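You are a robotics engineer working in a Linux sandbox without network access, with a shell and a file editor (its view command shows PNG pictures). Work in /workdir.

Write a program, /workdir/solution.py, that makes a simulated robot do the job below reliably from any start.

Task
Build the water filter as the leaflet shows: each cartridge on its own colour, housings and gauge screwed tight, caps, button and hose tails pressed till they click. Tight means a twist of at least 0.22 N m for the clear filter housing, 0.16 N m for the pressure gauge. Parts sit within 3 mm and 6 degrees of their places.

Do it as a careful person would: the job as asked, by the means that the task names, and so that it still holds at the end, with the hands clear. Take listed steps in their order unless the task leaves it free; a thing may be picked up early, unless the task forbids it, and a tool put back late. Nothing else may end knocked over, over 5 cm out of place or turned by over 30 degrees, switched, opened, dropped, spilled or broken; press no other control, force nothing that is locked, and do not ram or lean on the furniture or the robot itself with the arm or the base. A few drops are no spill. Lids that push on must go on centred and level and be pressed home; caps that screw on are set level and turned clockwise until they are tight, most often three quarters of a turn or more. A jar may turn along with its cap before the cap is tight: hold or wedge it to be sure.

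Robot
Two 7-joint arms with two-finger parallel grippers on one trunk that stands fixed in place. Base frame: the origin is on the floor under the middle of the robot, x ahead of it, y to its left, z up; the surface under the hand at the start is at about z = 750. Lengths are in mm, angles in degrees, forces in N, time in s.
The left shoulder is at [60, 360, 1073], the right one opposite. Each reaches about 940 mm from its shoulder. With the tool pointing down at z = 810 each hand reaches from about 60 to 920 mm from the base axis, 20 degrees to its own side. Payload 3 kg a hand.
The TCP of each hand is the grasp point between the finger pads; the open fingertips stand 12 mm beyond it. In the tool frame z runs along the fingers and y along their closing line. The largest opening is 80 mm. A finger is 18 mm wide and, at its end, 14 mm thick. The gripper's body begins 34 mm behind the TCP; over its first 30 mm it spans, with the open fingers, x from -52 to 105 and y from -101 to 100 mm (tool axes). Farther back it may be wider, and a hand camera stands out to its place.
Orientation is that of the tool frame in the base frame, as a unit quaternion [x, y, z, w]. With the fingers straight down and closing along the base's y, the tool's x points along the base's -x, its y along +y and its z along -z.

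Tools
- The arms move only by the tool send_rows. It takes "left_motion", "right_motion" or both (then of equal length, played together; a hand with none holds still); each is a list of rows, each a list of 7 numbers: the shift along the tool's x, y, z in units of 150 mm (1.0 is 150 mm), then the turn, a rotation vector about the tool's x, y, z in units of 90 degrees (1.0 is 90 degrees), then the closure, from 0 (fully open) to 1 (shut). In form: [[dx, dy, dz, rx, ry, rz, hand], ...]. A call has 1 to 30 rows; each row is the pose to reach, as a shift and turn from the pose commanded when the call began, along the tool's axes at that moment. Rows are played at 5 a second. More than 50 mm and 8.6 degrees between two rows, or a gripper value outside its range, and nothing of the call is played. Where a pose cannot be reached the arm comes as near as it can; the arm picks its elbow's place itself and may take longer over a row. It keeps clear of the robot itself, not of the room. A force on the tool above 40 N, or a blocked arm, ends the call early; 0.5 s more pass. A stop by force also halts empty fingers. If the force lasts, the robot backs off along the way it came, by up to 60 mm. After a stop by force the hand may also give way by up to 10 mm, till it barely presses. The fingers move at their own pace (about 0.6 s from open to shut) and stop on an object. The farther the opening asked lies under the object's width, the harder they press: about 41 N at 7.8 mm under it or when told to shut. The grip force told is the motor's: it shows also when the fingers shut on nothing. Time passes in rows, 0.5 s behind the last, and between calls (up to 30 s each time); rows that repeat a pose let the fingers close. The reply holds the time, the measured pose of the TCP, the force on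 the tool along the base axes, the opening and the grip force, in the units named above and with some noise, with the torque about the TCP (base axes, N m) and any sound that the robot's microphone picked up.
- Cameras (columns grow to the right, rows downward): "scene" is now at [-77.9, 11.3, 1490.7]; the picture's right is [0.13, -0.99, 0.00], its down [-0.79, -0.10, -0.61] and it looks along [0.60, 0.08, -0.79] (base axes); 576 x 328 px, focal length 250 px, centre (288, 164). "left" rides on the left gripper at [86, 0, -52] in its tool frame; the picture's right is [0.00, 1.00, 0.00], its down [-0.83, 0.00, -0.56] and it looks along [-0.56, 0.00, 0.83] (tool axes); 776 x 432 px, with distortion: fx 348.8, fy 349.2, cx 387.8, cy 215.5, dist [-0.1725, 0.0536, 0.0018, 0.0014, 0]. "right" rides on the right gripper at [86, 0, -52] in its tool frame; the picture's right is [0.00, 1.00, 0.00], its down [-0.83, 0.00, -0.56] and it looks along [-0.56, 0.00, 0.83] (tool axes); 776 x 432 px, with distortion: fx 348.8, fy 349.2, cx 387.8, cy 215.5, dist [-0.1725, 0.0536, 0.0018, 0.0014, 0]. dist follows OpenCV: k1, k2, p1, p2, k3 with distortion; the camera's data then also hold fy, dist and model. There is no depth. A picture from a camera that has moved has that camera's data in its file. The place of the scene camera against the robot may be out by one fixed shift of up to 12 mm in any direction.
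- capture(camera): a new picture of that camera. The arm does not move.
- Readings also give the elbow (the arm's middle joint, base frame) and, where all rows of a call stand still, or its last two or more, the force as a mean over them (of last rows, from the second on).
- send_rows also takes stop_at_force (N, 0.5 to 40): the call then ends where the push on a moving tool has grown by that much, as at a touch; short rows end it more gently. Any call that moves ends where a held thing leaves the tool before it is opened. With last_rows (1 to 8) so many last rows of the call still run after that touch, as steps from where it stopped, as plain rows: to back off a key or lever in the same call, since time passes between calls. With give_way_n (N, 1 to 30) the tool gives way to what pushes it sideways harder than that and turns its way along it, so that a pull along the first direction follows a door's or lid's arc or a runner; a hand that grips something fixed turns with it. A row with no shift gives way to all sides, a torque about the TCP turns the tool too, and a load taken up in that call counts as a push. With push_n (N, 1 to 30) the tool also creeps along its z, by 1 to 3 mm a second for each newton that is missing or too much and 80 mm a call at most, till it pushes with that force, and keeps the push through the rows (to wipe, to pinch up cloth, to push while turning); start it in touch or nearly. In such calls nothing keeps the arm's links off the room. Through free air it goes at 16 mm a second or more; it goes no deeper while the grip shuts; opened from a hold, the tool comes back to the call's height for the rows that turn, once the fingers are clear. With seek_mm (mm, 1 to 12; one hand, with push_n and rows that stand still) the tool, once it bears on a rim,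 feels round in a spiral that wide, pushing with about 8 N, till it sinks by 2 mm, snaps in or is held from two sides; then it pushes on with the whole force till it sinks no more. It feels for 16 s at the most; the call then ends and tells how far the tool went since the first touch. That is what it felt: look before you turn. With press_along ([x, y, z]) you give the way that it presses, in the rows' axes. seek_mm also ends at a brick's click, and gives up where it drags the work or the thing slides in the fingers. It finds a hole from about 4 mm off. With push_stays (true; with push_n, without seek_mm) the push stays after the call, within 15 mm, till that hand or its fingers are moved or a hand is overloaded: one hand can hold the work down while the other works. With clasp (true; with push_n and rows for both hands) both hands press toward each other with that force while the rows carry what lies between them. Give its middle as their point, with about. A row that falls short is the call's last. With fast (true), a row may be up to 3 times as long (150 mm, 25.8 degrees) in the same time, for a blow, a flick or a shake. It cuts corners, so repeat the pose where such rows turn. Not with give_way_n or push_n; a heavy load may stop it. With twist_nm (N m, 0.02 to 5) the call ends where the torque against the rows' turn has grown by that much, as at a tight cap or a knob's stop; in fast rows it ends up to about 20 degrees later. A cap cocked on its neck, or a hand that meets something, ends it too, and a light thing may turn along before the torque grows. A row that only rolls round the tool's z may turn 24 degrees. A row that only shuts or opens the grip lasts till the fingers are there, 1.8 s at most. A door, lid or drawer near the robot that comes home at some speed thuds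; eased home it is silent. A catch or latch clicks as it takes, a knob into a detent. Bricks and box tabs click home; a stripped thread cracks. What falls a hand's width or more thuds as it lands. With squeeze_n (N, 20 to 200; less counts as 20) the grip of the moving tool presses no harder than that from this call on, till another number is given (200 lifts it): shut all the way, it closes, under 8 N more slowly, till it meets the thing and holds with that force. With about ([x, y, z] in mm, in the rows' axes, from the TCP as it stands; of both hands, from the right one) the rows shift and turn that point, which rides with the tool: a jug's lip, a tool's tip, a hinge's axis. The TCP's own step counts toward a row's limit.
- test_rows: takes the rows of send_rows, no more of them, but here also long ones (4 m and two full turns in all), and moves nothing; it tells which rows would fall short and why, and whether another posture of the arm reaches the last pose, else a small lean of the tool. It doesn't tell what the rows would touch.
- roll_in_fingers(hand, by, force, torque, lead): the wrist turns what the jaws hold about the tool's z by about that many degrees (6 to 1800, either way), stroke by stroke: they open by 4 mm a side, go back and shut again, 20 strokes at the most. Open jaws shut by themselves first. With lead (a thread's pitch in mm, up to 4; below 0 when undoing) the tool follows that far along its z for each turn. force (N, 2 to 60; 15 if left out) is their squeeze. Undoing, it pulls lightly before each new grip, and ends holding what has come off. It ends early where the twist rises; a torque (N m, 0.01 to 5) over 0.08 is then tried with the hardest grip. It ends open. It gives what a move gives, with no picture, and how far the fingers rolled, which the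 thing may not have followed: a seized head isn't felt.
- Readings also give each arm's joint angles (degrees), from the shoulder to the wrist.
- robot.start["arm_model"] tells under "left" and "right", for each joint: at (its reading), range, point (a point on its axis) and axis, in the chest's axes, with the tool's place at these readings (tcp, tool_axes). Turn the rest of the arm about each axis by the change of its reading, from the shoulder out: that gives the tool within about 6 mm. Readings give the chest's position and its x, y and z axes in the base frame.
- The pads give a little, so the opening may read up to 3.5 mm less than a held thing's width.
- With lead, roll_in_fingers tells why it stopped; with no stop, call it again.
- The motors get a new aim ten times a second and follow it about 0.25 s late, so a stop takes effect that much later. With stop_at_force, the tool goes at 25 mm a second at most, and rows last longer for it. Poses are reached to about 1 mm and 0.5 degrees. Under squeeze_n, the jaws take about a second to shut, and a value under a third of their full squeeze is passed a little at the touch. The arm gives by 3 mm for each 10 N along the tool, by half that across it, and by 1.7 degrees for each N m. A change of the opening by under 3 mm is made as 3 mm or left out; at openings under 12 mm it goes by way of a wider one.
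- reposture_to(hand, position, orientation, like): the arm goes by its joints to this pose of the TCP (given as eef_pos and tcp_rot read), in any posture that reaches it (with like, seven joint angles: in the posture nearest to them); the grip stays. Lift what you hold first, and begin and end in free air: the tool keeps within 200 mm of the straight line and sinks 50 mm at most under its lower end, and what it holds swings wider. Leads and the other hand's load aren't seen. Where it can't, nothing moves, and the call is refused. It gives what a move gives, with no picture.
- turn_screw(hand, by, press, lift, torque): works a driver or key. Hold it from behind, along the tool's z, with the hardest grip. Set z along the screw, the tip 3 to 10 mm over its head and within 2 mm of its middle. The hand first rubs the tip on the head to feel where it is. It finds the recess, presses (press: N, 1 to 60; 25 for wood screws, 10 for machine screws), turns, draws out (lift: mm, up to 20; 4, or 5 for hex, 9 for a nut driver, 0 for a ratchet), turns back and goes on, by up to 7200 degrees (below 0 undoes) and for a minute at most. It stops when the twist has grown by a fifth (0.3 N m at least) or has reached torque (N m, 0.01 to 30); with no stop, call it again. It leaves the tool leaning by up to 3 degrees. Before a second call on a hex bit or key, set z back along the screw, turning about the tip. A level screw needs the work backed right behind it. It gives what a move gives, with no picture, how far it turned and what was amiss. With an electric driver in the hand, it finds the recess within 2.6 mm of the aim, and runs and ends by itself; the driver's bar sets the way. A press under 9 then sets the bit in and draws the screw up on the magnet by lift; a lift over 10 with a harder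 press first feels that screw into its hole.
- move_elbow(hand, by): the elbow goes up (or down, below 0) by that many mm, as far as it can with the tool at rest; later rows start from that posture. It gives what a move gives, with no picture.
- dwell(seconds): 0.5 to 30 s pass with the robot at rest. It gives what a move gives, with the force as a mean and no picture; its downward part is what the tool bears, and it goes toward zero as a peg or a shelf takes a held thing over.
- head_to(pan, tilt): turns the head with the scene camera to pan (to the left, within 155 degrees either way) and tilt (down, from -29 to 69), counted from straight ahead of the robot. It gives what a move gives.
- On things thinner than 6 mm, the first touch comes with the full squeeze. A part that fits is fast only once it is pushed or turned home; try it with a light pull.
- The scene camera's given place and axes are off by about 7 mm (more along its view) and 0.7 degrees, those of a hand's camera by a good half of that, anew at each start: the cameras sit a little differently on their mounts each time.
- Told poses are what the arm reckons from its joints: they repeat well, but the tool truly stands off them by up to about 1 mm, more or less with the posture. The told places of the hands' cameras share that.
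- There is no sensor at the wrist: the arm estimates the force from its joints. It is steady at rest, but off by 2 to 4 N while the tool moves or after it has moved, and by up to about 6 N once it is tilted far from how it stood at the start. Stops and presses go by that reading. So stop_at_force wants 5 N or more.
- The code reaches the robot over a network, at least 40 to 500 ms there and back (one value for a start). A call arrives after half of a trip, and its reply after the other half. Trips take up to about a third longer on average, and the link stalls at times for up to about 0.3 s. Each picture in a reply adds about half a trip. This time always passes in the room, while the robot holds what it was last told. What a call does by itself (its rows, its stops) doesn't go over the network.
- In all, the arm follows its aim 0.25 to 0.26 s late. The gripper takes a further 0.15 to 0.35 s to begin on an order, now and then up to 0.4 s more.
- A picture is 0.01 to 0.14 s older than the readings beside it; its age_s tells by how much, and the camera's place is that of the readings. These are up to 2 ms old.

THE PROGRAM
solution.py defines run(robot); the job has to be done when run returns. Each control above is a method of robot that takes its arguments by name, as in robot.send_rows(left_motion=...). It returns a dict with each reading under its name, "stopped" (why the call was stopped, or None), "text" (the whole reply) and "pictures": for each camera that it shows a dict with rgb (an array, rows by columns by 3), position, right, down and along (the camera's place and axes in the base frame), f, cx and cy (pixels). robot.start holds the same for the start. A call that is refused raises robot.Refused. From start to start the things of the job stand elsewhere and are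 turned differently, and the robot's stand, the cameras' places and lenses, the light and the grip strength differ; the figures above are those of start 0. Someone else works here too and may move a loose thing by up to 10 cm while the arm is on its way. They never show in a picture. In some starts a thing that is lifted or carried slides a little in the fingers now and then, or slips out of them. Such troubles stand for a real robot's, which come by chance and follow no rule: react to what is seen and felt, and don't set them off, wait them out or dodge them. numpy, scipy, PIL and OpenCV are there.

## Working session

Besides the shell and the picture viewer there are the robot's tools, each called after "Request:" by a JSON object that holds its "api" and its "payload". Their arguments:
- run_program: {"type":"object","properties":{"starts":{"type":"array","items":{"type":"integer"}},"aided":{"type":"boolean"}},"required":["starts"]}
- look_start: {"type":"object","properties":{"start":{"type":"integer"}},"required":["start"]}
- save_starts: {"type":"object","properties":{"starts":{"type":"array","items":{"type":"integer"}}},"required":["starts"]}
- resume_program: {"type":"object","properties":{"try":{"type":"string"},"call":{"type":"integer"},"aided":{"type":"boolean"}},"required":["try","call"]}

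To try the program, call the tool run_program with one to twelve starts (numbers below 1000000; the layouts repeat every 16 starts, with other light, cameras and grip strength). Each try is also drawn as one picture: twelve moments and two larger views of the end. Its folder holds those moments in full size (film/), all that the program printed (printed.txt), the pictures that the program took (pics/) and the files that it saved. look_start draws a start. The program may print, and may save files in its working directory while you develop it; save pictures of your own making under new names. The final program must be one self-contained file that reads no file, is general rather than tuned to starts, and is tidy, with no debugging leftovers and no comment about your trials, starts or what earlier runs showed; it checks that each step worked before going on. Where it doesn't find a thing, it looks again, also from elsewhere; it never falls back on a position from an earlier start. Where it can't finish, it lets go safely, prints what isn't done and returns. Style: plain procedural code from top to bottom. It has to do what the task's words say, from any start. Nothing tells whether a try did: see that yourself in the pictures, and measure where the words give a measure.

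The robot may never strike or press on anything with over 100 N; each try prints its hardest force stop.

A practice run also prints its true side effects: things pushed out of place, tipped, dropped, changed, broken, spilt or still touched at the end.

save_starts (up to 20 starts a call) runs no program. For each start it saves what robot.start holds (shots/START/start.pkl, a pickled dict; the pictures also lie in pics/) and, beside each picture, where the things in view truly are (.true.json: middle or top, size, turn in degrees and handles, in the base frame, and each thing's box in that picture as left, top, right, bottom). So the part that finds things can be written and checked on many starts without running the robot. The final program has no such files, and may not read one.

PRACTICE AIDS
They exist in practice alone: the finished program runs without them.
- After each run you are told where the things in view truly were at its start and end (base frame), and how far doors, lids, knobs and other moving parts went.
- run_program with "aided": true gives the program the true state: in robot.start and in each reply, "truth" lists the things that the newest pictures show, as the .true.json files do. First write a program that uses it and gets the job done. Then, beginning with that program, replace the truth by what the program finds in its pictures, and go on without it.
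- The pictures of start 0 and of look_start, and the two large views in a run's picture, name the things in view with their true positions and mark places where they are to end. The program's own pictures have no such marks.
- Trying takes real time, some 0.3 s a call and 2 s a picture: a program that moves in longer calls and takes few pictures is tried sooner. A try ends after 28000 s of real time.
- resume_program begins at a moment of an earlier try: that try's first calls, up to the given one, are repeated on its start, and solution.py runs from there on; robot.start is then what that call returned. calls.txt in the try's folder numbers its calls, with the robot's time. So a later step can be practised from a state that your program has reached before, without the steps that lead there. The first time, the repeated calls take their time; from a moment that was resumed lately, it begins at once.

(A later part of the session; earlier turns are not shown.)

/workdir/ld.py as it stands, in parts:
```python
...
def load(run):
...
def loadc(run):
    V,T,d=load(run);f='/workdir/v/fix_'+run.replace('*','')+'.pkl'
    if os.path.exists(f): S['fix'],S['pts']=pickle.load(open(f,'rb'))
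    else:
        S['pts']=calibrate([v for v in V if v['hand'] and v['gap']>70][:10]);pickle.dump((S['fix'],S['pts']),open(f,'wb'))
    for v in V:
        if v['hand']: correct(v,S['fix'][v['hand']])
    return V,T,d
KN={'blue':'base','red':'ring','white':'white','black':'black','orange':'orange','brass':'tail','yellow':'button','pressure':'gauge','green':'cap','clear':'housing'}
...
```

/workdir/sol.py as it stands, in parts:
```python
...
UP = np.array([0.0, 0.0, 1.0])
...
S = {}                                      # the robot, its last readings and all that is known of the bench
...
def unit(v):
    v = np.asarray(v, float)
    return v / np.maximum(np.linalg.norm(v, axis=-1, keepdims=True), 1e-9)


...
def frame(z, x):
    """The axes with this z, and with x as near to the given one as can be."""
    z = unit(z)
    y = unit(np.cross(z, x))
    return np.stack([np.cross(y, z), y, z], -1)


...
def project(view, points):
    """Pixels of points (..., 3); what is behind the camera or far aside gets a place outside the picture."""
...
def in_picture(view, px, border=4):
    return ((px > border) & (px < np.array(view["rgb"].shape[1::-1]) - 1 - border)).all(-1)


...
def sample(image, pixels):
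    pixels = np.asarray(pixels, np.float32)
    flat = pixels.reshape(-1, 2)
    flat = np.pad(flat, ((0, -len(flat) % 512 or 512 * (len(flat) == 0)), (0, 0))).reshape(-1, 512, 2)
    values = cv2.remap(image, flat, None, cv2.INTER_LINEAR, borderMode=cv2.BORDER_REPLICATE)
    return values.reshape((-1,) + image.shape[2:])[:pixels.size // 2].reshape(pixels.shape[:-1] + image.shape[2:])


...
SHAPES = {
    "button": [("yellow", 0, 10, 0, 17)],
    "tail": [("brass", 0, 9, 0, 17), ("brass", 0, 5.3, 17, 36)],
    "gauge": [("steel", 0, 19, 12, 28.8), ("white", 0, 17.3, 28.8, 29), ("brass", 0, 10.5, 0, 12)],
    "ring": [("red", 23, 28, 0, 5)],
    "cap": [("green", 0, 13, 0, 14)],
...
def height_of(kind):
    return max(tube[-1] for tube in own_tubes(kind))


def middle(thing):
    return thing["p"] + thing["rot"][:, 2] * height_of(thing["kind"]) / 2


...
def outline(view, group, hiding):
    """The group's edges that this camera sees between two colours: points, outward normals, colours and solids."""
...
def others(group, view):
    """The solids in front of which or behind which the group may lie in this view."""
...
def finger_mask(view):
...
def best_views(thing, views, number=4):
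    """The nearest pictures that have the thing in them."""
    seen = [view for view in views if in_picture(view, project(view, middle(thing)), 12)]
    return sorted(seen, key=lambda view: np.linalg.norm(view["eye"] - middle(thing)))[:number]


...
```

```bash
cd /workdir; for i in 60 61 62 63; do ln -s 015_start$i runs/006_start$i; done; sleep 400; cat v/det1.txt
```

```text
49 ring 3/3  | 0.75 BAD [ 669. -347.  773.] e[-0.9 -0.4  0.7] t7/0 | 0.71 BAD [ 577. -346.  772.] e[-1.3 -0.7  0.1] t7/0 | 0.60 BAD [ 485. -344.  773.] e[-1.1 -0.6  0.5] t9/0 next 0.16 2.2s
49 cap 3/3  | 0.76 BAD [ 586. -210.  762.] e[-1.2 -1.1 -2.4] t7/0 | 0.73 BAD [437.  79. 760.] e[ 0.5  0.5 -3.3] t24/32 | 0.72 BAD [ 692. -192.  762.] e[-0.4 -0.6 -1.6] t7/0 next 0.00 4.7s
49 orange 1/1  | 0.80 BAD [448. 212. 812.] e[-0.7  0.9  2.4] t1/0 next 0.24 3.5s
49 black 1/1  | 0.71 BAD [701. 192. 812.] e[0.2 0.2 2. ] t0/0 next 0.14 2.0s
49 white 1/1  | 0.65 BAD [573. 197. 813.] e[1.5 3.6 3.5] t4/0 next 0.36 2.4s
49 housing 3/3  | 0.47 | 0.24 BAD [ 890. -159.  781.] e[ 307.4 -485.3   -3.4] t91/90 | 0.18 BAD [450. -35. 780.] e[ -18.8 -379.8   -2.5] t94/85 next 0.27 5.4s
49 tail 2/2  | 0.54 BAD [579.  72. 764.] e[-0.7 -0.2 -1.7] t100/100 | 0.45 BAD [503.  10. 763.] e[ 0.5 -0.3 -2.9] t100/100 next 0.18 2.7s
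49 gauge 1/1  | 0.42 BAD [ 513. -187.  768.] e[   6.9 -113.3   -4.3] t87/0 next 0.85 3.2s
49 time 41.4
50 ring 3/3  | 0.81 BAD [ 482. -299.  773.] e[ 0.2 -1.8  0.9] t7/0 | 0.77 BAD [ 575. -300.  773.] e[ 0.6 -1.6  1. ] t6/0 | 0.75 BAD [ 390. -298.  772.] e[ 0.2 -1.9  0.1] t8/0 next 0.16 2.5s
50 cap 3/3  | 0.85 BAD [ 660. -206.  757.] e[ 0.1 -1.2 -0.2] t10/0 | 0.69 BAD [ 444. -178.  762.] e[ 1.  -1.2 -1.6] t6/0 | 0.69 BAD [337. -22. 761.] e[ 0.7 -1.1 -2.4] t15/35 next 0.00 7.2s
50 orange 1/1  | 0.82 BAD [540. 201. 813.] e[-0.2 -1.1  3.2] t2/0 next 0.14 3.6s
50 black 1/1  | 0.81 BAD [652. 174. 806.] e[-0.8 -0.   2.9] t1/0 next 0.46 2.0s
50 white 1/1  | 0.58 BAD [539. 350. 813.] e[-0.2 -0.6  2.9] t0/0 next 0.33 2.8s
50 housing 3/3  | 0.47 BAD [579. 422. 784.] e[123.8  65.   -0.3] t86/90 | 0.27 BAD [ 721. -118.  789.] e[ 358.5 -189.6    5.3] t91/90 | 0.19 BAD [485. 317. 785.] e[ 29.7 -40.1   1.5] t94/90 next 0.25 5.3s
50 button 1/1  | 0.85 BAD [430. 169. 764.] e[-0.5 -1.3 -2.1] t6/0 next 0.43 3.3s
50 gauge 1/1  | 0.69 BAD [418. -58. 773.] e[ 4.4 -0.6  0.7] t9/0 next 0.59 3.0s
50 time 44.0
51 ring 3/3  | 0.82 BAD [ 496. -298.  772.] e[-0.5 -0.7 -0.3] t7/0 | 0.79 BAD [ 404. -298.  772.] e[-0.9 -0.7 -0.3] t7/0 | 0.78 BAD [ 589. -298.  772.] e[-0.2 -0.8 -0.5] t6/0 next 0.14 2.0s
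51 cap 3/3  | 0.84 BAD [ 723. -227.  754.] e[ 1.6 -0.2 -2.5] t11/0 | 0.68 BAD [ 363. -193.  762.] e[-0.9 -0.3 -2. ] t1/0 | 0.63 BAD [419. -60. 762.] e[-0.  -0.2 -1.8] t6/0 next 0.00 4.8s
51 orange 1/1  | 0.81 BAD [413. 142. 812.] e[-0.4 -0.9  2.3] t2/0 next 0.23 3.9s
51 black 1/1  | 0.78 BAD [639. 256. 812.] e[-0.3  0.8  2.3] t0/0 next 0.33 2.4s
51 white 1/1  | 0.80 BAD [531. 250. 813.] e[-0.6 -0.7  3.2] t2/0 next 0.39 3.1s
51 tail 2/2  | 0.46 BAD [386.  25. 764.] e[-0.2 -0.8 -2.1] t99/100 | 0.40 BAD [432.  75. 761.] e[-0.6  1.1 -4.8] t98/100 next 0.35 2.9s
51 gauge 1/1  | 0.41 BAD [ 332. -105.  767.] e[1.  0.8 2.8] t4/0 next 0.37 2.3s
51 time 43.1
52 ring 3/3  | 0.84 | 0.78 BAD [ 582. -200.  774.] e[ 0.1 -0.4  1.8] t6/0 | 0.76 BAD [ 398. -201.  772.] e[-0.1 -0.6  0. ] t8/0 next 0.14 2.3s
52 cap 3/3  | 0.79 BAD [ 668. -181.  757.] e[ 0.2 -0.1 -0. ] t12/0 | 0.65 BAD [332. -16. 754.] e[ 0.2 -0.3 -2.6] t10/0 | 0.47 next 0.32 4.2s
52 orange 1/1  | 0.85 BAD [408.  11. 813.] e[0.7 2.  2.5] t4/0 next 0.24 3.4s
52 black 1/1  | 0.81 BAD [706. 412. 767.] e[3.4 0.8 0.1] t91/90 next 0.48 2.1s
52 white 1/1  | 0.53 BAD [497. 540. 764.] e[ 0.1 -7.1 -1.9] t90/90 next 0.41 2.4s
52 housing 2/3  | 0.28 BAD [595. 452. 785.] e[ 267.6 -162.2    7.7] t90/90 | 0.19 BAD [622. 148. 783.] e[297.  -71.2   2.3] t102/99 next 0.37 4.7s
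52 button 1/1  | 0.68 BAD [335. 377. 757.] e[ 0.3  0.7 -1.1] t6/0 next 0.45 2.5s
52 tail 2/2  | 0.54 BAD [406. 114. 765.] e[ 0.8 -1.2 -0.6] t106/100 | 0.45 BAD [461. -53. 764.] e[ 0.   0.5 -2. ] t99/100 next 0.30 2.4s
52 gauge 1/1  | 0.42 BAD [352.  77. 770.] e[ 1.3 -1.4 -1.6] t1/0 next 0.43 2.9s
52 time 38.7
53 ring 3/3  | 0.82 BAD [ 444. -290.  772.] e[-1.2  0.3 -0.5] t7/0 | 0.80 BAD [ 536. -290.  771.] e[-0.7 -0.  -1.2] t6/0 | 0.76 BAD [ 352. -289.  772.] e[-1.1  0.1 -0.3] t7/0 next 0.14 2.2s
53 cap 3/3  | 0.78 BAD [ 596. -199.  759.] e[-0.7  0.5 -2.8] t31/26 | 0.59 BAD [ 328. -134.  762.] e[-1.   0.4 -2.1] t7/0 | 0.57 BAD [ 466. -149.  763.] e[-1.1  0.4 -1.3] t9/0 next 0.37 3.9s
53 orange 1/1  | 0.89 BAD [398. 271. 813.] e[0.3 3.3 2.9] t3/0 next 0.20 2.9s
53 black 1/1  | 0.85 BAD [565. 259. 812.] e[-0.1  1.4  1.9] t1/0 next 0.10 1.9s
53 white 1/1  | 0.85 BAD [449. 257. 813.] e[-0.5  1.9  2.7] t1/0 next 0.30 2.4s
53 housing 3/3  | 0.40 BAD [320. 340. 786.] e[-1.6  0.3  1.6] t92/90 | 0.19 BAD [ 315. -166.  781.] e[  -6.6 -506.1   -3.1] t91/90 | 0.15 BAD [571.  -1. 784.] e[ 249.  -340.7   -0.5] t84/90 next 0.19 5.0s
53 button 1/1  | 0.78 BAD [330.  -6. 764.] e[ 0.3  0.4 -1.5] t10/0 next 0.44 2.9s
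53 tail 2/2  | 0.67 BAD [330. 190. 764.] e[ 0.3  1.5 -2.1] t100/100 | 0.55 BAD [333. 118. 762.] e[-0.3  0.8 -4.2] t97/100 next 0.36 2.6s
53 gauge 1/1  | 0.49 BAD [327.   2. 768.] e[-53.2 153.3  -3.6] t85/0 next 0.30 3.4s
53 time 39.4
54 ring 3/3  | 0.79 BAD [ 640. -251.  773.] e[-0.3 -0.5  0.6] t7/0 | 0.76 BAD [ 732. -250.  773.] e[ 0.1 -0.4  0.8] t7/0 | 0.73 BAD [ 548. -251.  773.] e[-0.4 -0.6  0.8] t8/0 next 0.15 2.0s
54 cap 3/3  | 0.73 BAD [ 716. -118.  763.] e[ 0.4 -0.4 -0.9] t8/0 | 0.71 BAD [572. -85. 763.] e[-0.1 -0.3 -1.4] t6/0 | 0.66 BAD [552.  -9. 764.] e[-0.2 -1.  -0.1] t8/0 next 0.00 4.9s
54 orange 1/1  | 0.85 BAD [557. 303. 814.] e[-0.6 -1.7  3.6] t1/0 next 0.25 2.5s
54 black 1/1  | 0.92 BAD [802. 288. 806.] e[-1.3 -1.8  2.5] t0/0 next 0.33 1.6s
54 white 1/1  | 0.64 BAD [565. 217. 814.] e[0.1 0.2 4.3] t2/0 next 0.24 2.4s
54 housing 3/3  | 0.44 | 0.43 | 0.19 BAD [836. -97. 785.] e[ 300.4 -231.3    0.1] t87/90 next 0.42 4.4s
54 button 1/1  | 0.55 BAD [ 487. -118.  762.] e[ 1.5 -0.2 -0.3] t21/29 next 0.49 2.5s
54 tail 2/2  | 0.56 BAD [509. 210. 774.] e[-3.2  6.4  8.3] t13/100 | 0.56 next 0.48 2.7s
54 gauge 1/1  | 0.67 BAD [533.  54. 770.] e[ 1.   1.7 -1.6] t9/0 next 0.60 3.0s
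54 time 35.9
55 ring 3/3  | 0.83 BAD [ 489. -300.  773.] e[-0.5 -0.3  0.7] t8/0 | 0.79 BAD [ 582. -300.  772.] e[-0.2 -0.2 -0. ] t6/0 | 0.76 BAD [ 397. -300.  773.] e[-0.7 -0.3  0.6] t8/0 next 0.15 2.3s
55 cap 3/3  | 0.80 BAD [ 662. -235.  756.] e[-1.2  0.7 -0.9] t12/0 | 0.66 BAD [ 508. -154.  763.] e[-0.3 -0.2 -1.1] t6/0 | 0.63 BAD [371. -96. 763.] e[-0.6  0.  -0.6] t6/0 next 0.00 4.7s
55 orange 1/1  | 0.83 BAD [502. 293. 813.] e[-0.6 -1.2  2.8] t1/0 next 0.18 2.9s
55 white 1/1  | 0.72 BAD [539. 198. 813.] e[-2.2  0.8  2.9] t4/0 next 0.31 2.5s
55 housing 3/3  | 0.53 | 0.44 BAD [641. 398. 778.] e[245.    5.   -4.6] t90/96 | 0.27 BAD [780. -85. 778.] e[ 369.4 -164.1   -7. ] t88/90 next 0.18 5.2s
55 tail 2/2  | 0.53 BAD [360. 256. 764.] e[ 0.2  0.3 -1.6] t94/101 | 0.51 BAD [418. 214. 763.] e[ 0.   0.4 -3.1] t96/100 next 0.20 2.4s
55 gauge 1/1  | 0.66 BAD [418. -10. 770.] e[ 2.6 -0.7 -2. ] t7/0 next 0.59 2.5s
55 time 39.0
56 base 1/1  | 0.61 BAD [526.  36. 792.] e[ 0.9 -0.4  1.6] t2/0 next 0.07 11.1s
56 ring 3/3  | 0.81 BAD [ 490. -250.  773.] e[ 0.2 -0.1  0.9] t7/0 | 0.78 BAD [ 398. -250.  773.] e[ 0.  -0.1  0.7] t9/0 | 0.77 BAD [ 583. -250.  773.] e[0.5 0.  0.9] t7/0 next 0.16 2.3s
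56 cap 3/3  | 0.82 BAD [ 664. -227.  757.] e[ 0.2  0.5 -0.3] t11/0 | 0.66 BAD [ 341. -152.  760.] e[ 1.  -0.4 -3.1] t11/33 | 0.64 BAD [331. -27. 756.] e[ 1.3  0.4 -1.4] t6/0 next 0.00 4.8s
56 orange 1/1  | 0.69 BAD [401. 354. 813.] e[ 0.1 -1.   3. ] t1/0 next 0.23 2.6s
56 black 1/1  | 0.66 BAD [560. 219. 812.] e[ 0.3 -0.1  2.4] t0/0 next 0.18 2.2s
56 white 1/1  | 0.59 BAD [371. 106. 813.] e[ 0.8 -0.5  2.9] t1/0 next 0.31 2.1s
56 housing 3/3  | 0.54 | 0.54 BAD [678. 389. 778.] e[178.5  44.9  -6.7] t92/90 | 0.28 BAD [759. -84. 787.] e[ 260.4 -428.4    2.2] t89/90 next 0.31 5.1s
56 tail 2/2  | 0.59 | 0.53 BAD [335. 344. 759.] e[-0.3 -0.1 -1.5] t89/83 next 0.24 2.5s
56 gauge 1/1  | 0.74 BAD [498. 253. 766.] e[-0.6 -0.6 -5.6] t2/0 next 0.56 3.1s
56 time 38.2
57 ring 3/3  | 0.77 | 0.75 BAD [ 397. -199.  772.] e[-0.7  0.6 -0.1] t9/0 | 0.74 BAD [ 581. -199.  774.] e[-0.7  1.   1.6] t7/0 next 0.20 1.9s
57 cap 3/3  | 0.76 BAD [336. -52. 759.] e[ 0.6  0.8 -1.7] t5/22 | 0.69 BAD [609. -88. 764.] e[-0.4  0.8  0.2] t7/0 | 0.69 BAD [432. -61. 763.] e[ 0.2  1.  -1. ] t8/0 next 0.00 4.4s
57 orange 1/1  | 0.83 BAD [423. 279. 813.] e[0.6 1.9 2.7] t2/0 next 0.23 3.1s
57 black 1/1  | 0.85 BAD [617. 293. 812.] e[0.7 0.7 1.9] t1/0 next 0.26 1.9s
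57 white 1/1  | 0.67 BAD [397. 203. 813.] e[-0.6 -0.2  3.4] t2/0 next 0.43 2.5s
57 housing 3/3  | 0.51 BAD [621. 391. 785.] e[126.3 103.3 -48.5] t89/0 | 0.48 | 0.39 next 0.33 4.3s
57 button 1/1  | 0.57 BAD [352. 175. 764.] e[-0.2  0.4 -1.9] t8/0 next 0.50 2.6s
57 tail 2/2  | 0.56 BAD [377. 252. 764.] e[ 0.4  0.4 -2.1] t96/100 | 0.47 BAD [389. -40. 764.] e[ 0.7  0.2 -1.9] t94/100 next 0.37 3.0s
57 gauge 1/1  | 0.67 BAD [380. 114. 771.] e[ 3.4  2.9 -1. ] t8/0 next 0.39 2.9s
57 time 37.9
58 ring 3/3  | 0.76 BAD [ 589. -250.  774.] e[-0.6  0.3  2. ] t9/0 | 0.73 BAD [ 682. -250.  773.] e[-0.4  0.4  1.1] t8/0 | 0.69 BAD [ 497. -250.  774.] e[-0.8  0.2  1.5] t8/0 next 0.18 1.8s
58 cap 3/3  | 0.80 BAD [ 745. -160.  761.] e[-1.1  0.4 -0.3] t26/20 | 0.74 BAD [515. 195. 761.] e[-0.4  0.3 -2.6] t7/0 | 0.69 next 0.00 4.0s
58 orange 1/1  | 0.69 BAD [457. -13. 812.] e[-0.2  0.5  1.9] t0/0 next 0.20 3.5s
58 black 1/1  | 0.91 BAD [731. 310. 813.] e[0.7 1.  2.5] t0/0 next 0.20 1.8s
58 white 1/1  | 0.65 BAD [528. 478. 765.] e[-0.  -8.  -1.1] t91/90 next 0.33 2.3s
58 housing 3/3  | 0.59 BAD [714. 391. 785.] e[98.4 52.2  0.4] t92/90 | 0.52 | 0.48 next 0.31 4.5s
58 time 36.0
59 ring 3/3  | 0.69 BAD [ 406. -414.  772.] e[-0.1 -2.2 -0.5] t7/0 | 0.69 BAD [ 498. -415.  772.] e[ 0.2 -2.4  0.3] t6/0 | 0.68 BAD [ 591. -417.  773.] e[ 0.7 -1.6  0.6] t6/0 next 0.17 1.8s
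59 cap 3/3  | 0.68 BAD [ 639. -291.  761.] e[ 1.6 -1.6 -2.7] t9/0 | 0.67 BAD [ 498. -275.  763.] e[ 1.2 -1.5 -1. ] t8/0 | 0.62 BAD [ 337. -203.  756.] e[ 0.9 -1.8 -1.1] t9/0 next 0.00 4.8s
59 orange 1/1  | 0.84 BAD [511. 130. 812.] e[ 0.8 -2.4  2.2] t2/0 next 0.21 3.4s
59 white 1/1  | 0.64 BAD [ 422. -182.  813.] e[ 0.6 -1.   3.1] t2/0 next 0.34 3.5s
59 housing 3/3  | 0.53 BAD [659. 241. 783.] e[164.5   6.9  -0.6] t84/90 | 0.52 | 0.24 BAD [373. 173. 787.] e[-24.4 -24.7   2.6] t92/90 next 0.29 4.5s
59 button 1/1  | 0.69 BAD [ 362. -112.  763.] e[-0.4 -0.8 -2.6] t8/0 next 0.42 2.3s
59 tail 2/2  | 0.68 | 0.47 BAD [382. -22. 763.] e[ 1.3 -1.  -3. ] t99/100 next 0.42 2.4s
59 gauge 1/1  | 0.67 BAD [412.  37. 769.] e[ 1.5  0.3 -3.4] t6/0 next 0.52 2.3s
59 time 38.5
base 11 med [ 0.38 -0.33  0.36  1.71] mad [0.8  0.8  1.06 0.28]
ring 33 med [-0.37 -0.36  0.64  7.14] mad [0.67 0.57 0.81 1.41]
cap 33 med [ 0.06 -0.16 -1.39  7.12] mad [0.89 0.85 1.25 2.56]
orange 11 med [-0.16 -0.91  2.74  1.57] mad [0.71 2.19 0.49 1.06]
black 11 med [0.19 0.25 1.96 0.76] mad [0.68 0.86 0.62 0.52]
white 11 med [-0.03 -0.49  2.93  1.57] mad [0.9  1.07 0.35 1.03]
housing 32 med [ 0.33 -0.34  0.3   0.93] mad [32.89 23.65  1.5   1.8 ]
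button 11 med [ 0.05  0.36 -1.54  4.57] mad [0.65 0.52 0.66 2.74]
tail 22 med [ 0.15  0.28 -1.68 -1.14] mad [0.69 1.01 1.53 2.44]
gauge 11 med [ 1.33  0.23 -1.62  7.37] mad [1.88 1.37 2.7  5.12]
```

```bash
cd /workdir; cat t10.py; cat mont.py; python3 -c "
from ld import *
d=pickle.load(open('v/close0.pkl','rb'))
print(type(d),len(d))
for v in (d if isinstance(d,list) else d[0]): print(v['hand'],v['eye'].round(0),list(v.keys()))
" | cut -c1-200; (OMP_NUM_THREADS=1 python3 -c "
from ld import *
for n in (60,61,62,63): loadc(f'006_start{n}')" &)
```

```text
exec(open('ld.py').read())
st={}
for s in range(48,60):
    V,T,d=loadc(f'006_start{s}');th=truth_things(T);up=[t for t in th if t['t']['tilt']<3]
    m=np.mean([t['p'] for t in th if t['kind']=='ring'],0)+[0,310,0]
    g=np.stack(np.meshgrid(np.arange(-120,121,10),np.arange(-330,331,10),[0]),-1).reshape(-1,3)+[m[0],m[1],757]
    g2=np.stack(np.meshgrid(np.arange(-120,201,10),np.r_[-450:-400:10,400:500:10],[0]),-1).reshape(-1,3)+[m[0],m[1],750]
    for h in HANDS:
        vs=[v for v in V if v['hand']==h][:5]
        get=lambda G:np.concatenate([sample(v['rgb'],project(v,G)[in_picture(v,project(v,G))]) for v in vs])
        gain=np.array([80,90,100])/np.median(get(g),0)
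        st.setdefault('mat',[]).append(get(g)*gain);st.setdefault('wood',[]).append(get(g2)*gain)
        for v in vs:
            px=np.stack(np.meshgrid(np.arange(0,776,2.),np.arange(0,432,2.)),-1)
            tubes,boxes=solids(up,v);k,far=cast(v['eye'],v['eye']+rays(v,px.reshape(-1,2)),tubes,boxes);k=k.reshape(px.shape[:2])
            im=cv2.GaussianBlur(v['rgb'].astype('f'),(0,0),.7)[::2,::2]*gain;kinds={id(t):t['kind'] for t in up};kinds[0]='f'
            for i,sd in enumerate(tubes+boxes):
                mk=cv2.erode((k==i).astype('u1'),np.ones((3,3)))>0
                if mk.any(): st.setdefault(kinds[sd[0]]+':'+sd[1],[]).append(im[mk][::1+mk.sum()//200])
            for t in th:
                if t['kind']=='tail':
                    u=project(v,np.array(t['t']['centre'])+np.random.randn(30,3)*1.5);st.setdefault('tail',[]).append(sample(v['rgb'],u[in_picture(v,u)])*gain)
for k in sorted(st):
    c=np.concatenate(st[k])+6;f=np.c_[np.log(c[:,0]/c[:,1]),np.log(c[:,1]/c[:,2]),np.log(c.mean(1)/96)]
    print(k.ljust(15),len(c),*[np.percentile(f[:,i],[4,12,50,88,96]) for i in range(3)])
import sys,cv2,numpy as np
# mont.py out cols scale rot files...
out,cols,sc,rot=sys.argv[1],int(sys.argv[2]),float(sys.argv[3]),int(sys.argv[4])
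ims=[]
for f in sys.argv[5:]:
    im=cv2.imread(f)
    if rot: im=im[::-1,::-1].copy()
    im=cv2.resize(im,None,fx=sc,fy=sc,interpolation=cv2.INTER_CUBIC if sc>1 else cv2.INTER_AREA)
    cv2.putText(im,f.split('/')[-1],(5,15),0,.5,(0,255,255),1)
    ims.append(im)
H=max(i.shape[0] for i in ims);W=max(i.shape[1] for i in ims)
ims=[cv2.copyMakeBorder(i,0,H-i.shape[0],0,W-i.shape[1],0) for i in ims]
while len(ims)%cols: ims.append(np.zeros_like(ims[0]))
cv2.imwrite(out,np.vstack([np.hstack(ims[i:i+cols]) for i in range(0,len(ims),cols)]))
<class 'list'> 13
left [ 542.  276. 1130.] ['hand', 'rgb', 'told', 'told_axes', 'focal', 'centre', 'dist', 'tool_axes', 'tcp', 'gap', 'eye', 'axes', 'n']
right [ 546. -239. 1078.] ['hand', 'rgb', 'told', 'told_axes', 'focal', 'centre', 'dist', 'tool_axes', 'tcp', 'gap', 'eye', 'axes', 'n']
left [ 488.   63. 1051.] ['hand', 'rgb', 'told', 'told_axes', 'focal', 'centre', 'dist', 'tool_axes', 'tcp', 'gap', 'eye', 'axes', 'n']
left [ 575.  131. 1025.] ['hand', 'rgb', 'told', 'told_axes', 'focal', 'centre', 'dist', 'tool_axes', 'tcp', 'gap', 'eye', 'axes', 'n']
left [ 577.    4. 1023.] ['hand', 'rgb', 'told', 'told_axes', 'focal', 'centre', 'dist', 'tool_axes', 'tcp', 'gap', 'eye', 'axes', 'n']
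left [560. 132. 961.] ['hand', 'rgb', 'told', 'told_axes', 'focal', 'centre', 'dist', 'tool_axes', 'tcp', 'gap', 'eye', 'axes', 'n']
left [561.   3. 961.] ['hand', 'rgb', 'told', 'told_axes', 'focal', 'centre', 'dist', 'tool_axes', 'tcp', 'gap', 'eye', 'axes', 'n']
left [ 525.   45. 1021.] ['hand', 'rgb', 'told', 'told_axes', 'focal', 'centre', 'dist', 'tool_axes', 'tcp', 'gap', 'eye', 'axes', 'n']
left [454.  44. 951.] ['hand', 'rgb', 'told', 'told_axes', 'focal', 'centre', 'dist', 'tool_axes', 'tcp', 'gap', 'eye', 'axes', 'n']
left [ 338.  122. 1007.] ['hand', 'rgb', 'told', 'told_axes', 'focal', 'centre', 'dist', 'tool_axes', 'tcp', 'gap', 'eye', 'axes', 'n']
right [394. -80. 917.] ['hand', 'rgb', 'told', 'told_axes', 'focal', 'centre', 'dist', 'tool_axes', 'tcp', 'gap', 'eye', 'axes', 'n']
right [ 310. -249.  894.] ['hand', 'rgb', 'told', 'told_axes', 'focal', 'centre', 'dist', 'tool_axes', 'tcp', 'gap', 'eye', 'axes', 'n']
right [ 246. -329.  894.] ['hand', 'rgb', 'told', 'told_axes', 'focal', 'centre', 'dist', 'tool_axes', 'tcp', 'gap', 'eye', 'axes', 'n']
```

```bash
cd /workdir; cat > ov.py <<'EOF'
# overlay helper: crops round things with the model's visible edges
def crop(view,group,size=230,draw=True,margin=1.15,txt='',span=None,up=True):
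    th=group[0];c=middle(th);far=np.linalg.norm(c-view['eye'])
    r=span or (150 if th['kind']=='base' else np.hypot(height_of(th['kind'])/2,max(t[2] for t in SHAPES[th['kind']])))*margin
    # re-projected virtual pinhole camera looking straight at the thing
    z=unit(c-view['eye']); x=np.cross(z,UP) if abs(z[2])<.995 else view['axes'][:,0]; A=frame(z,x)
    g=(np.arange(size)-size/2+.5)/size*2*r; X,Y=np.meshgrid(g,g)
    P=c+X[...,None]*A[:,0]+Y[...,None]*A[:,1]
    px=project(view,P).astype(np.float32)
    im=cv2.remap(view['rgb'],px,None,cv2.INTER_CUBIC)
    im=(255*(im/255.)**.75).astype(np.uint8)[...,::-1].copy()
    if draw:
        try:
            pts,nor,col,_=outline(view,group,others(group,view))
            q=(pts-view['eye'])@A; uv=q[:,:2]/q[:,2:]*far/(2*r)*size+size/2-.5
            for u in uv: cv2.circle(im,(int(u[0]*16),int(u[1]*16)),12,(255,0,255),-1,cv2.LINE_AA,4)
        except Exception as e: print(e)
    cv2.putText(im,txt or f"{th['kind']} {far:.0f}",(2,11),0,.38,(0,255,255),1)
    return im
def sheet(ims,cols,f='v/a.png'):
    ims=list(ims)
    while len(ims)%cols: ims.append(np.zeros_like(ims[0]))
    cv2.imwrite('/workdir/'+f,np.vstack([np.hstack(ims[i:i+cols]) for i in range(0,len(ims),cols)]))
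EOF
echo "exec(open('/workdir/ov.py').read())" >> ld.py
cat > t12.py <<'EOF'
from ld import *
V,T,d=loadc('006_start48')
S['things'],S['gain']=pickle.load(open('v/things_006_start48.pkl','rb'))
C=pickle.load(open('v/close0.pkl','rb'))
ims=[]
for k in ('cap','tail','tail','gauge','ring','orange','housing','button'):
    L=[t for t in S['things'] if t['kind']==k]
    L.sort(key=lambda t:min(np.linalg.norm(v['eye']-middle(t)) if in_picture(v,project(v,middle(t))) else 1e4 for v in C))
    t=L[1] if k=='tail' and len(ims)==6 else L[0]
    vs=best_views(t,C,3)
    while len(vs)<3: vs.append(vs[0])
    for v in vs: ims.append(crop(v,[t],draw=False))
sheet(ims,6)
EOF
python3 t12.py
```

```text
(no output)
```

View /workdir/v/a.png

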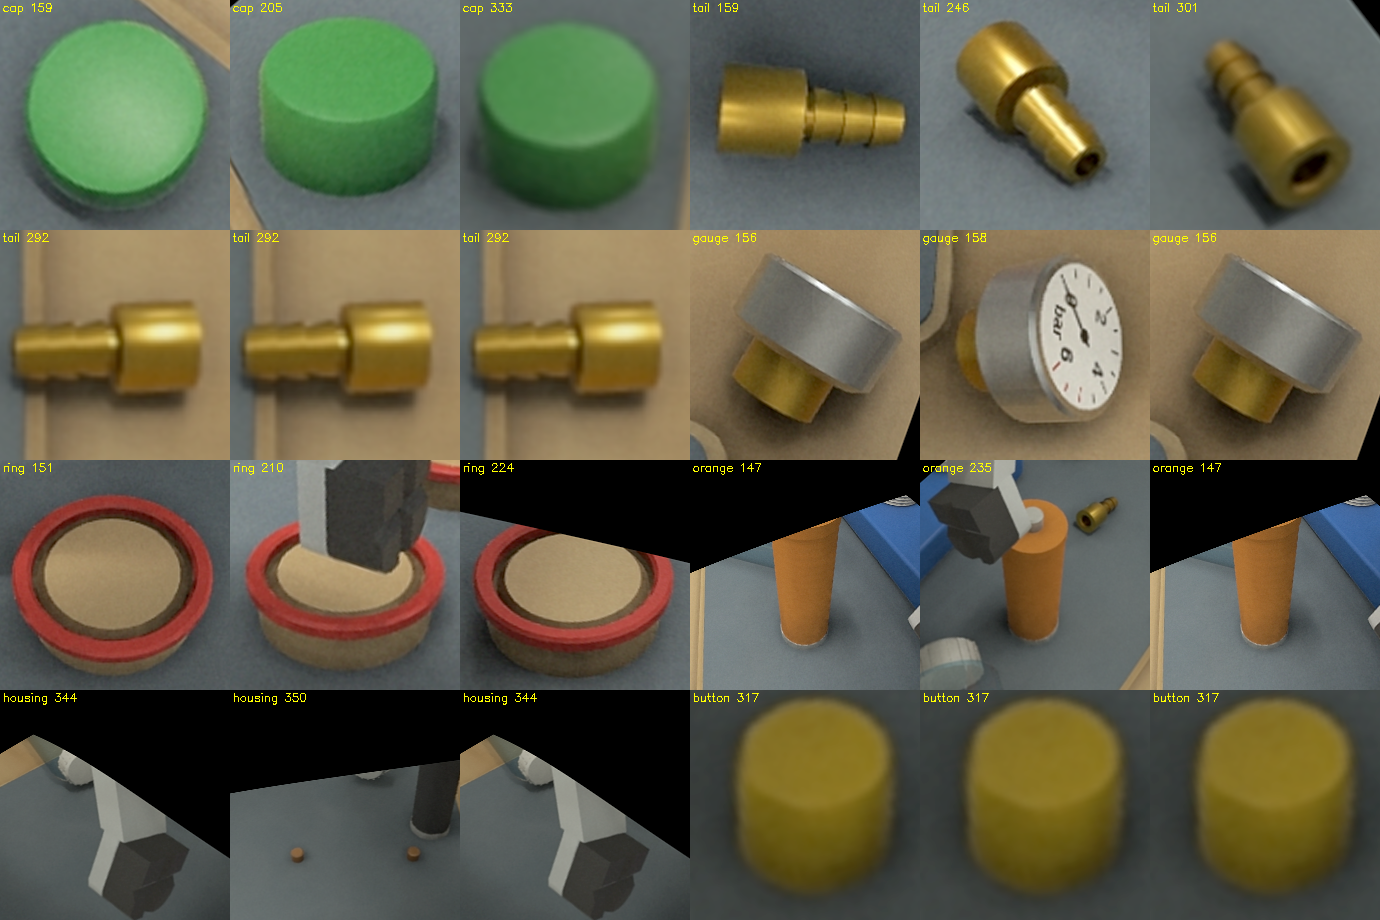

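```bash
cd /workdir; cat > t12.py <<'EOF'
from ld import *
ims=[]
for n,k,i in ((57,'housing',0),(57,'housing',1),(57,'housing',2),(58,'housing',1),(58,'white',0),(52,'black',0),(58,'gauge',0),(58,'base',0)):
    V,T,d=loadc(f'006_start{n}')
    S['things'],S['gain']=pickle.load(open(f'v/things_006_start{n}.pkl','rb'))
    t=[t for t in S['things'] if t['kind']==k][i]
    vs=best_views(t,[v for v in V if v['hand']],2)
    for v in vs: ims.append(crop(v,[t],size=345,margin=1.1))
sheet(ims,4)
EOF
python3 t12.py
```

```text
(no output)
```

View /workdir/v/a.png

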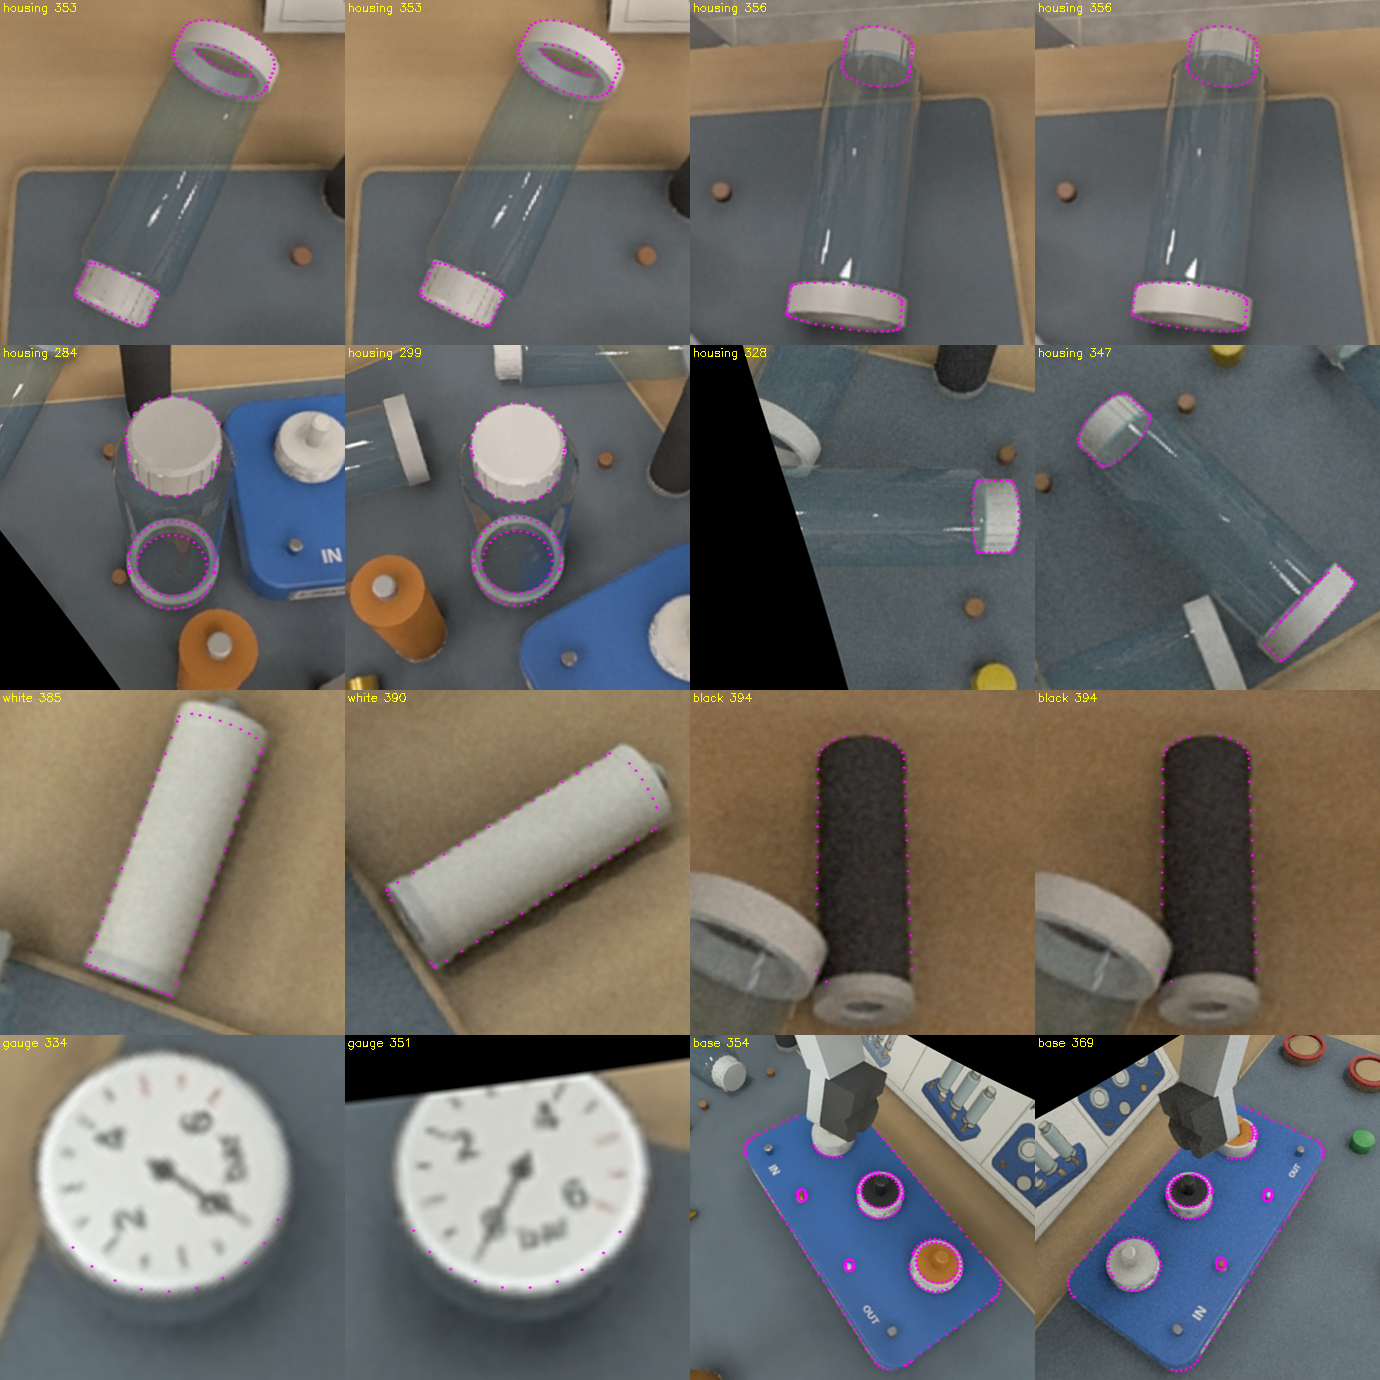

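```bash
cd /workdir
cat > t13.py <<'EOF'
from ld import *
ims=[]
for n in range(48,64):
    V,T,d=loadc(f'006_start{n}')
    T=T+[t for t in d['start']['truth']]
    seen={}
    for t in T:
        if t['name'].split()[0] not in KN or 'board' in t['name']: seen[t['name']]=(t['centre'],t['yaw'],t['size'],t.get('tilt'))
    b=[t for t in T if 'base' in t['name']][0]
    print(n%16,b['centre'][:2],b['yaw'],{k[-7:]:(*map(int,v[0]),int(v[1])) for k,v in seen.items()})
    if n==48: print(seen)
    # top view mosaic with sift points
    x,y=np.meshgrid(np.arange(1150,200,-3.4),np.arange(750,-650,-3.4),indexing='ij')
    P=np.stack([x,y,757+0*x],-1);acc=[]
    for v in V:
        if v['hand'] and v['gap']>70:
            px=project(v,P);im=sample(v['rgb'],px).astype('f');im[~in_picture(v,px)|(sample(finger_mask(v),px)>.5)]=np.nan;acc.append(im)
    im=np.nan_to_num(np.nanmedian(acc,0)).astype('u1')[...,::-1].copy()
    for p in S['pts']:
        if p[2]>790: cv2.circle(im,(int((750-p[1])/3.4),int((1150-p[0])/3.4)),1,(0,0,255) if p[2]>900 else (0,255,255) if p[2]>830 else (0,255,0),-1)
    cv2.putText(im,str(n%16),(3,14),0,.5,(255,255,255));ims.append(im)
sheet(ims,4)
EOF
python3 t13.py 2>&1 | grep -v -i warn
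```

```text
  im=np.nan_to_num(np.nanmedian(acc,0)).astype('u1')[...,::-1].copy()
0 [564.0, 43.0] 95.0 {}
{}
1 [698.0, 3.0] 87.0 {}
2 [525.0, 12.0] -91.0 {}
3 [528.0, 75.0] -91.0 {}
4 [530.0, 110.0] -90.0 {}
5 [481.0, 51.0] -78.0 {}
6 [680.0, 60.0] -90.0 {}
7 [530.0, 10.0] -90.0 {}
8 [525.0, 36.0] -104.0 {}
9 [530.0, 110.0] -90.0 {}
10 [656.0, 37.0] -92.0 {}
11 [581.0, -100.0] 91.0 {}
12 [537.0, 19.0] -89.0 {}
13 [499.0, -47.0] -73.0 {}
14 [480.0, 60.0] -90.0 {}
15 [528.0, -99.0] -1.0 {'leaflet': (824, 3, 883, -79)}
```

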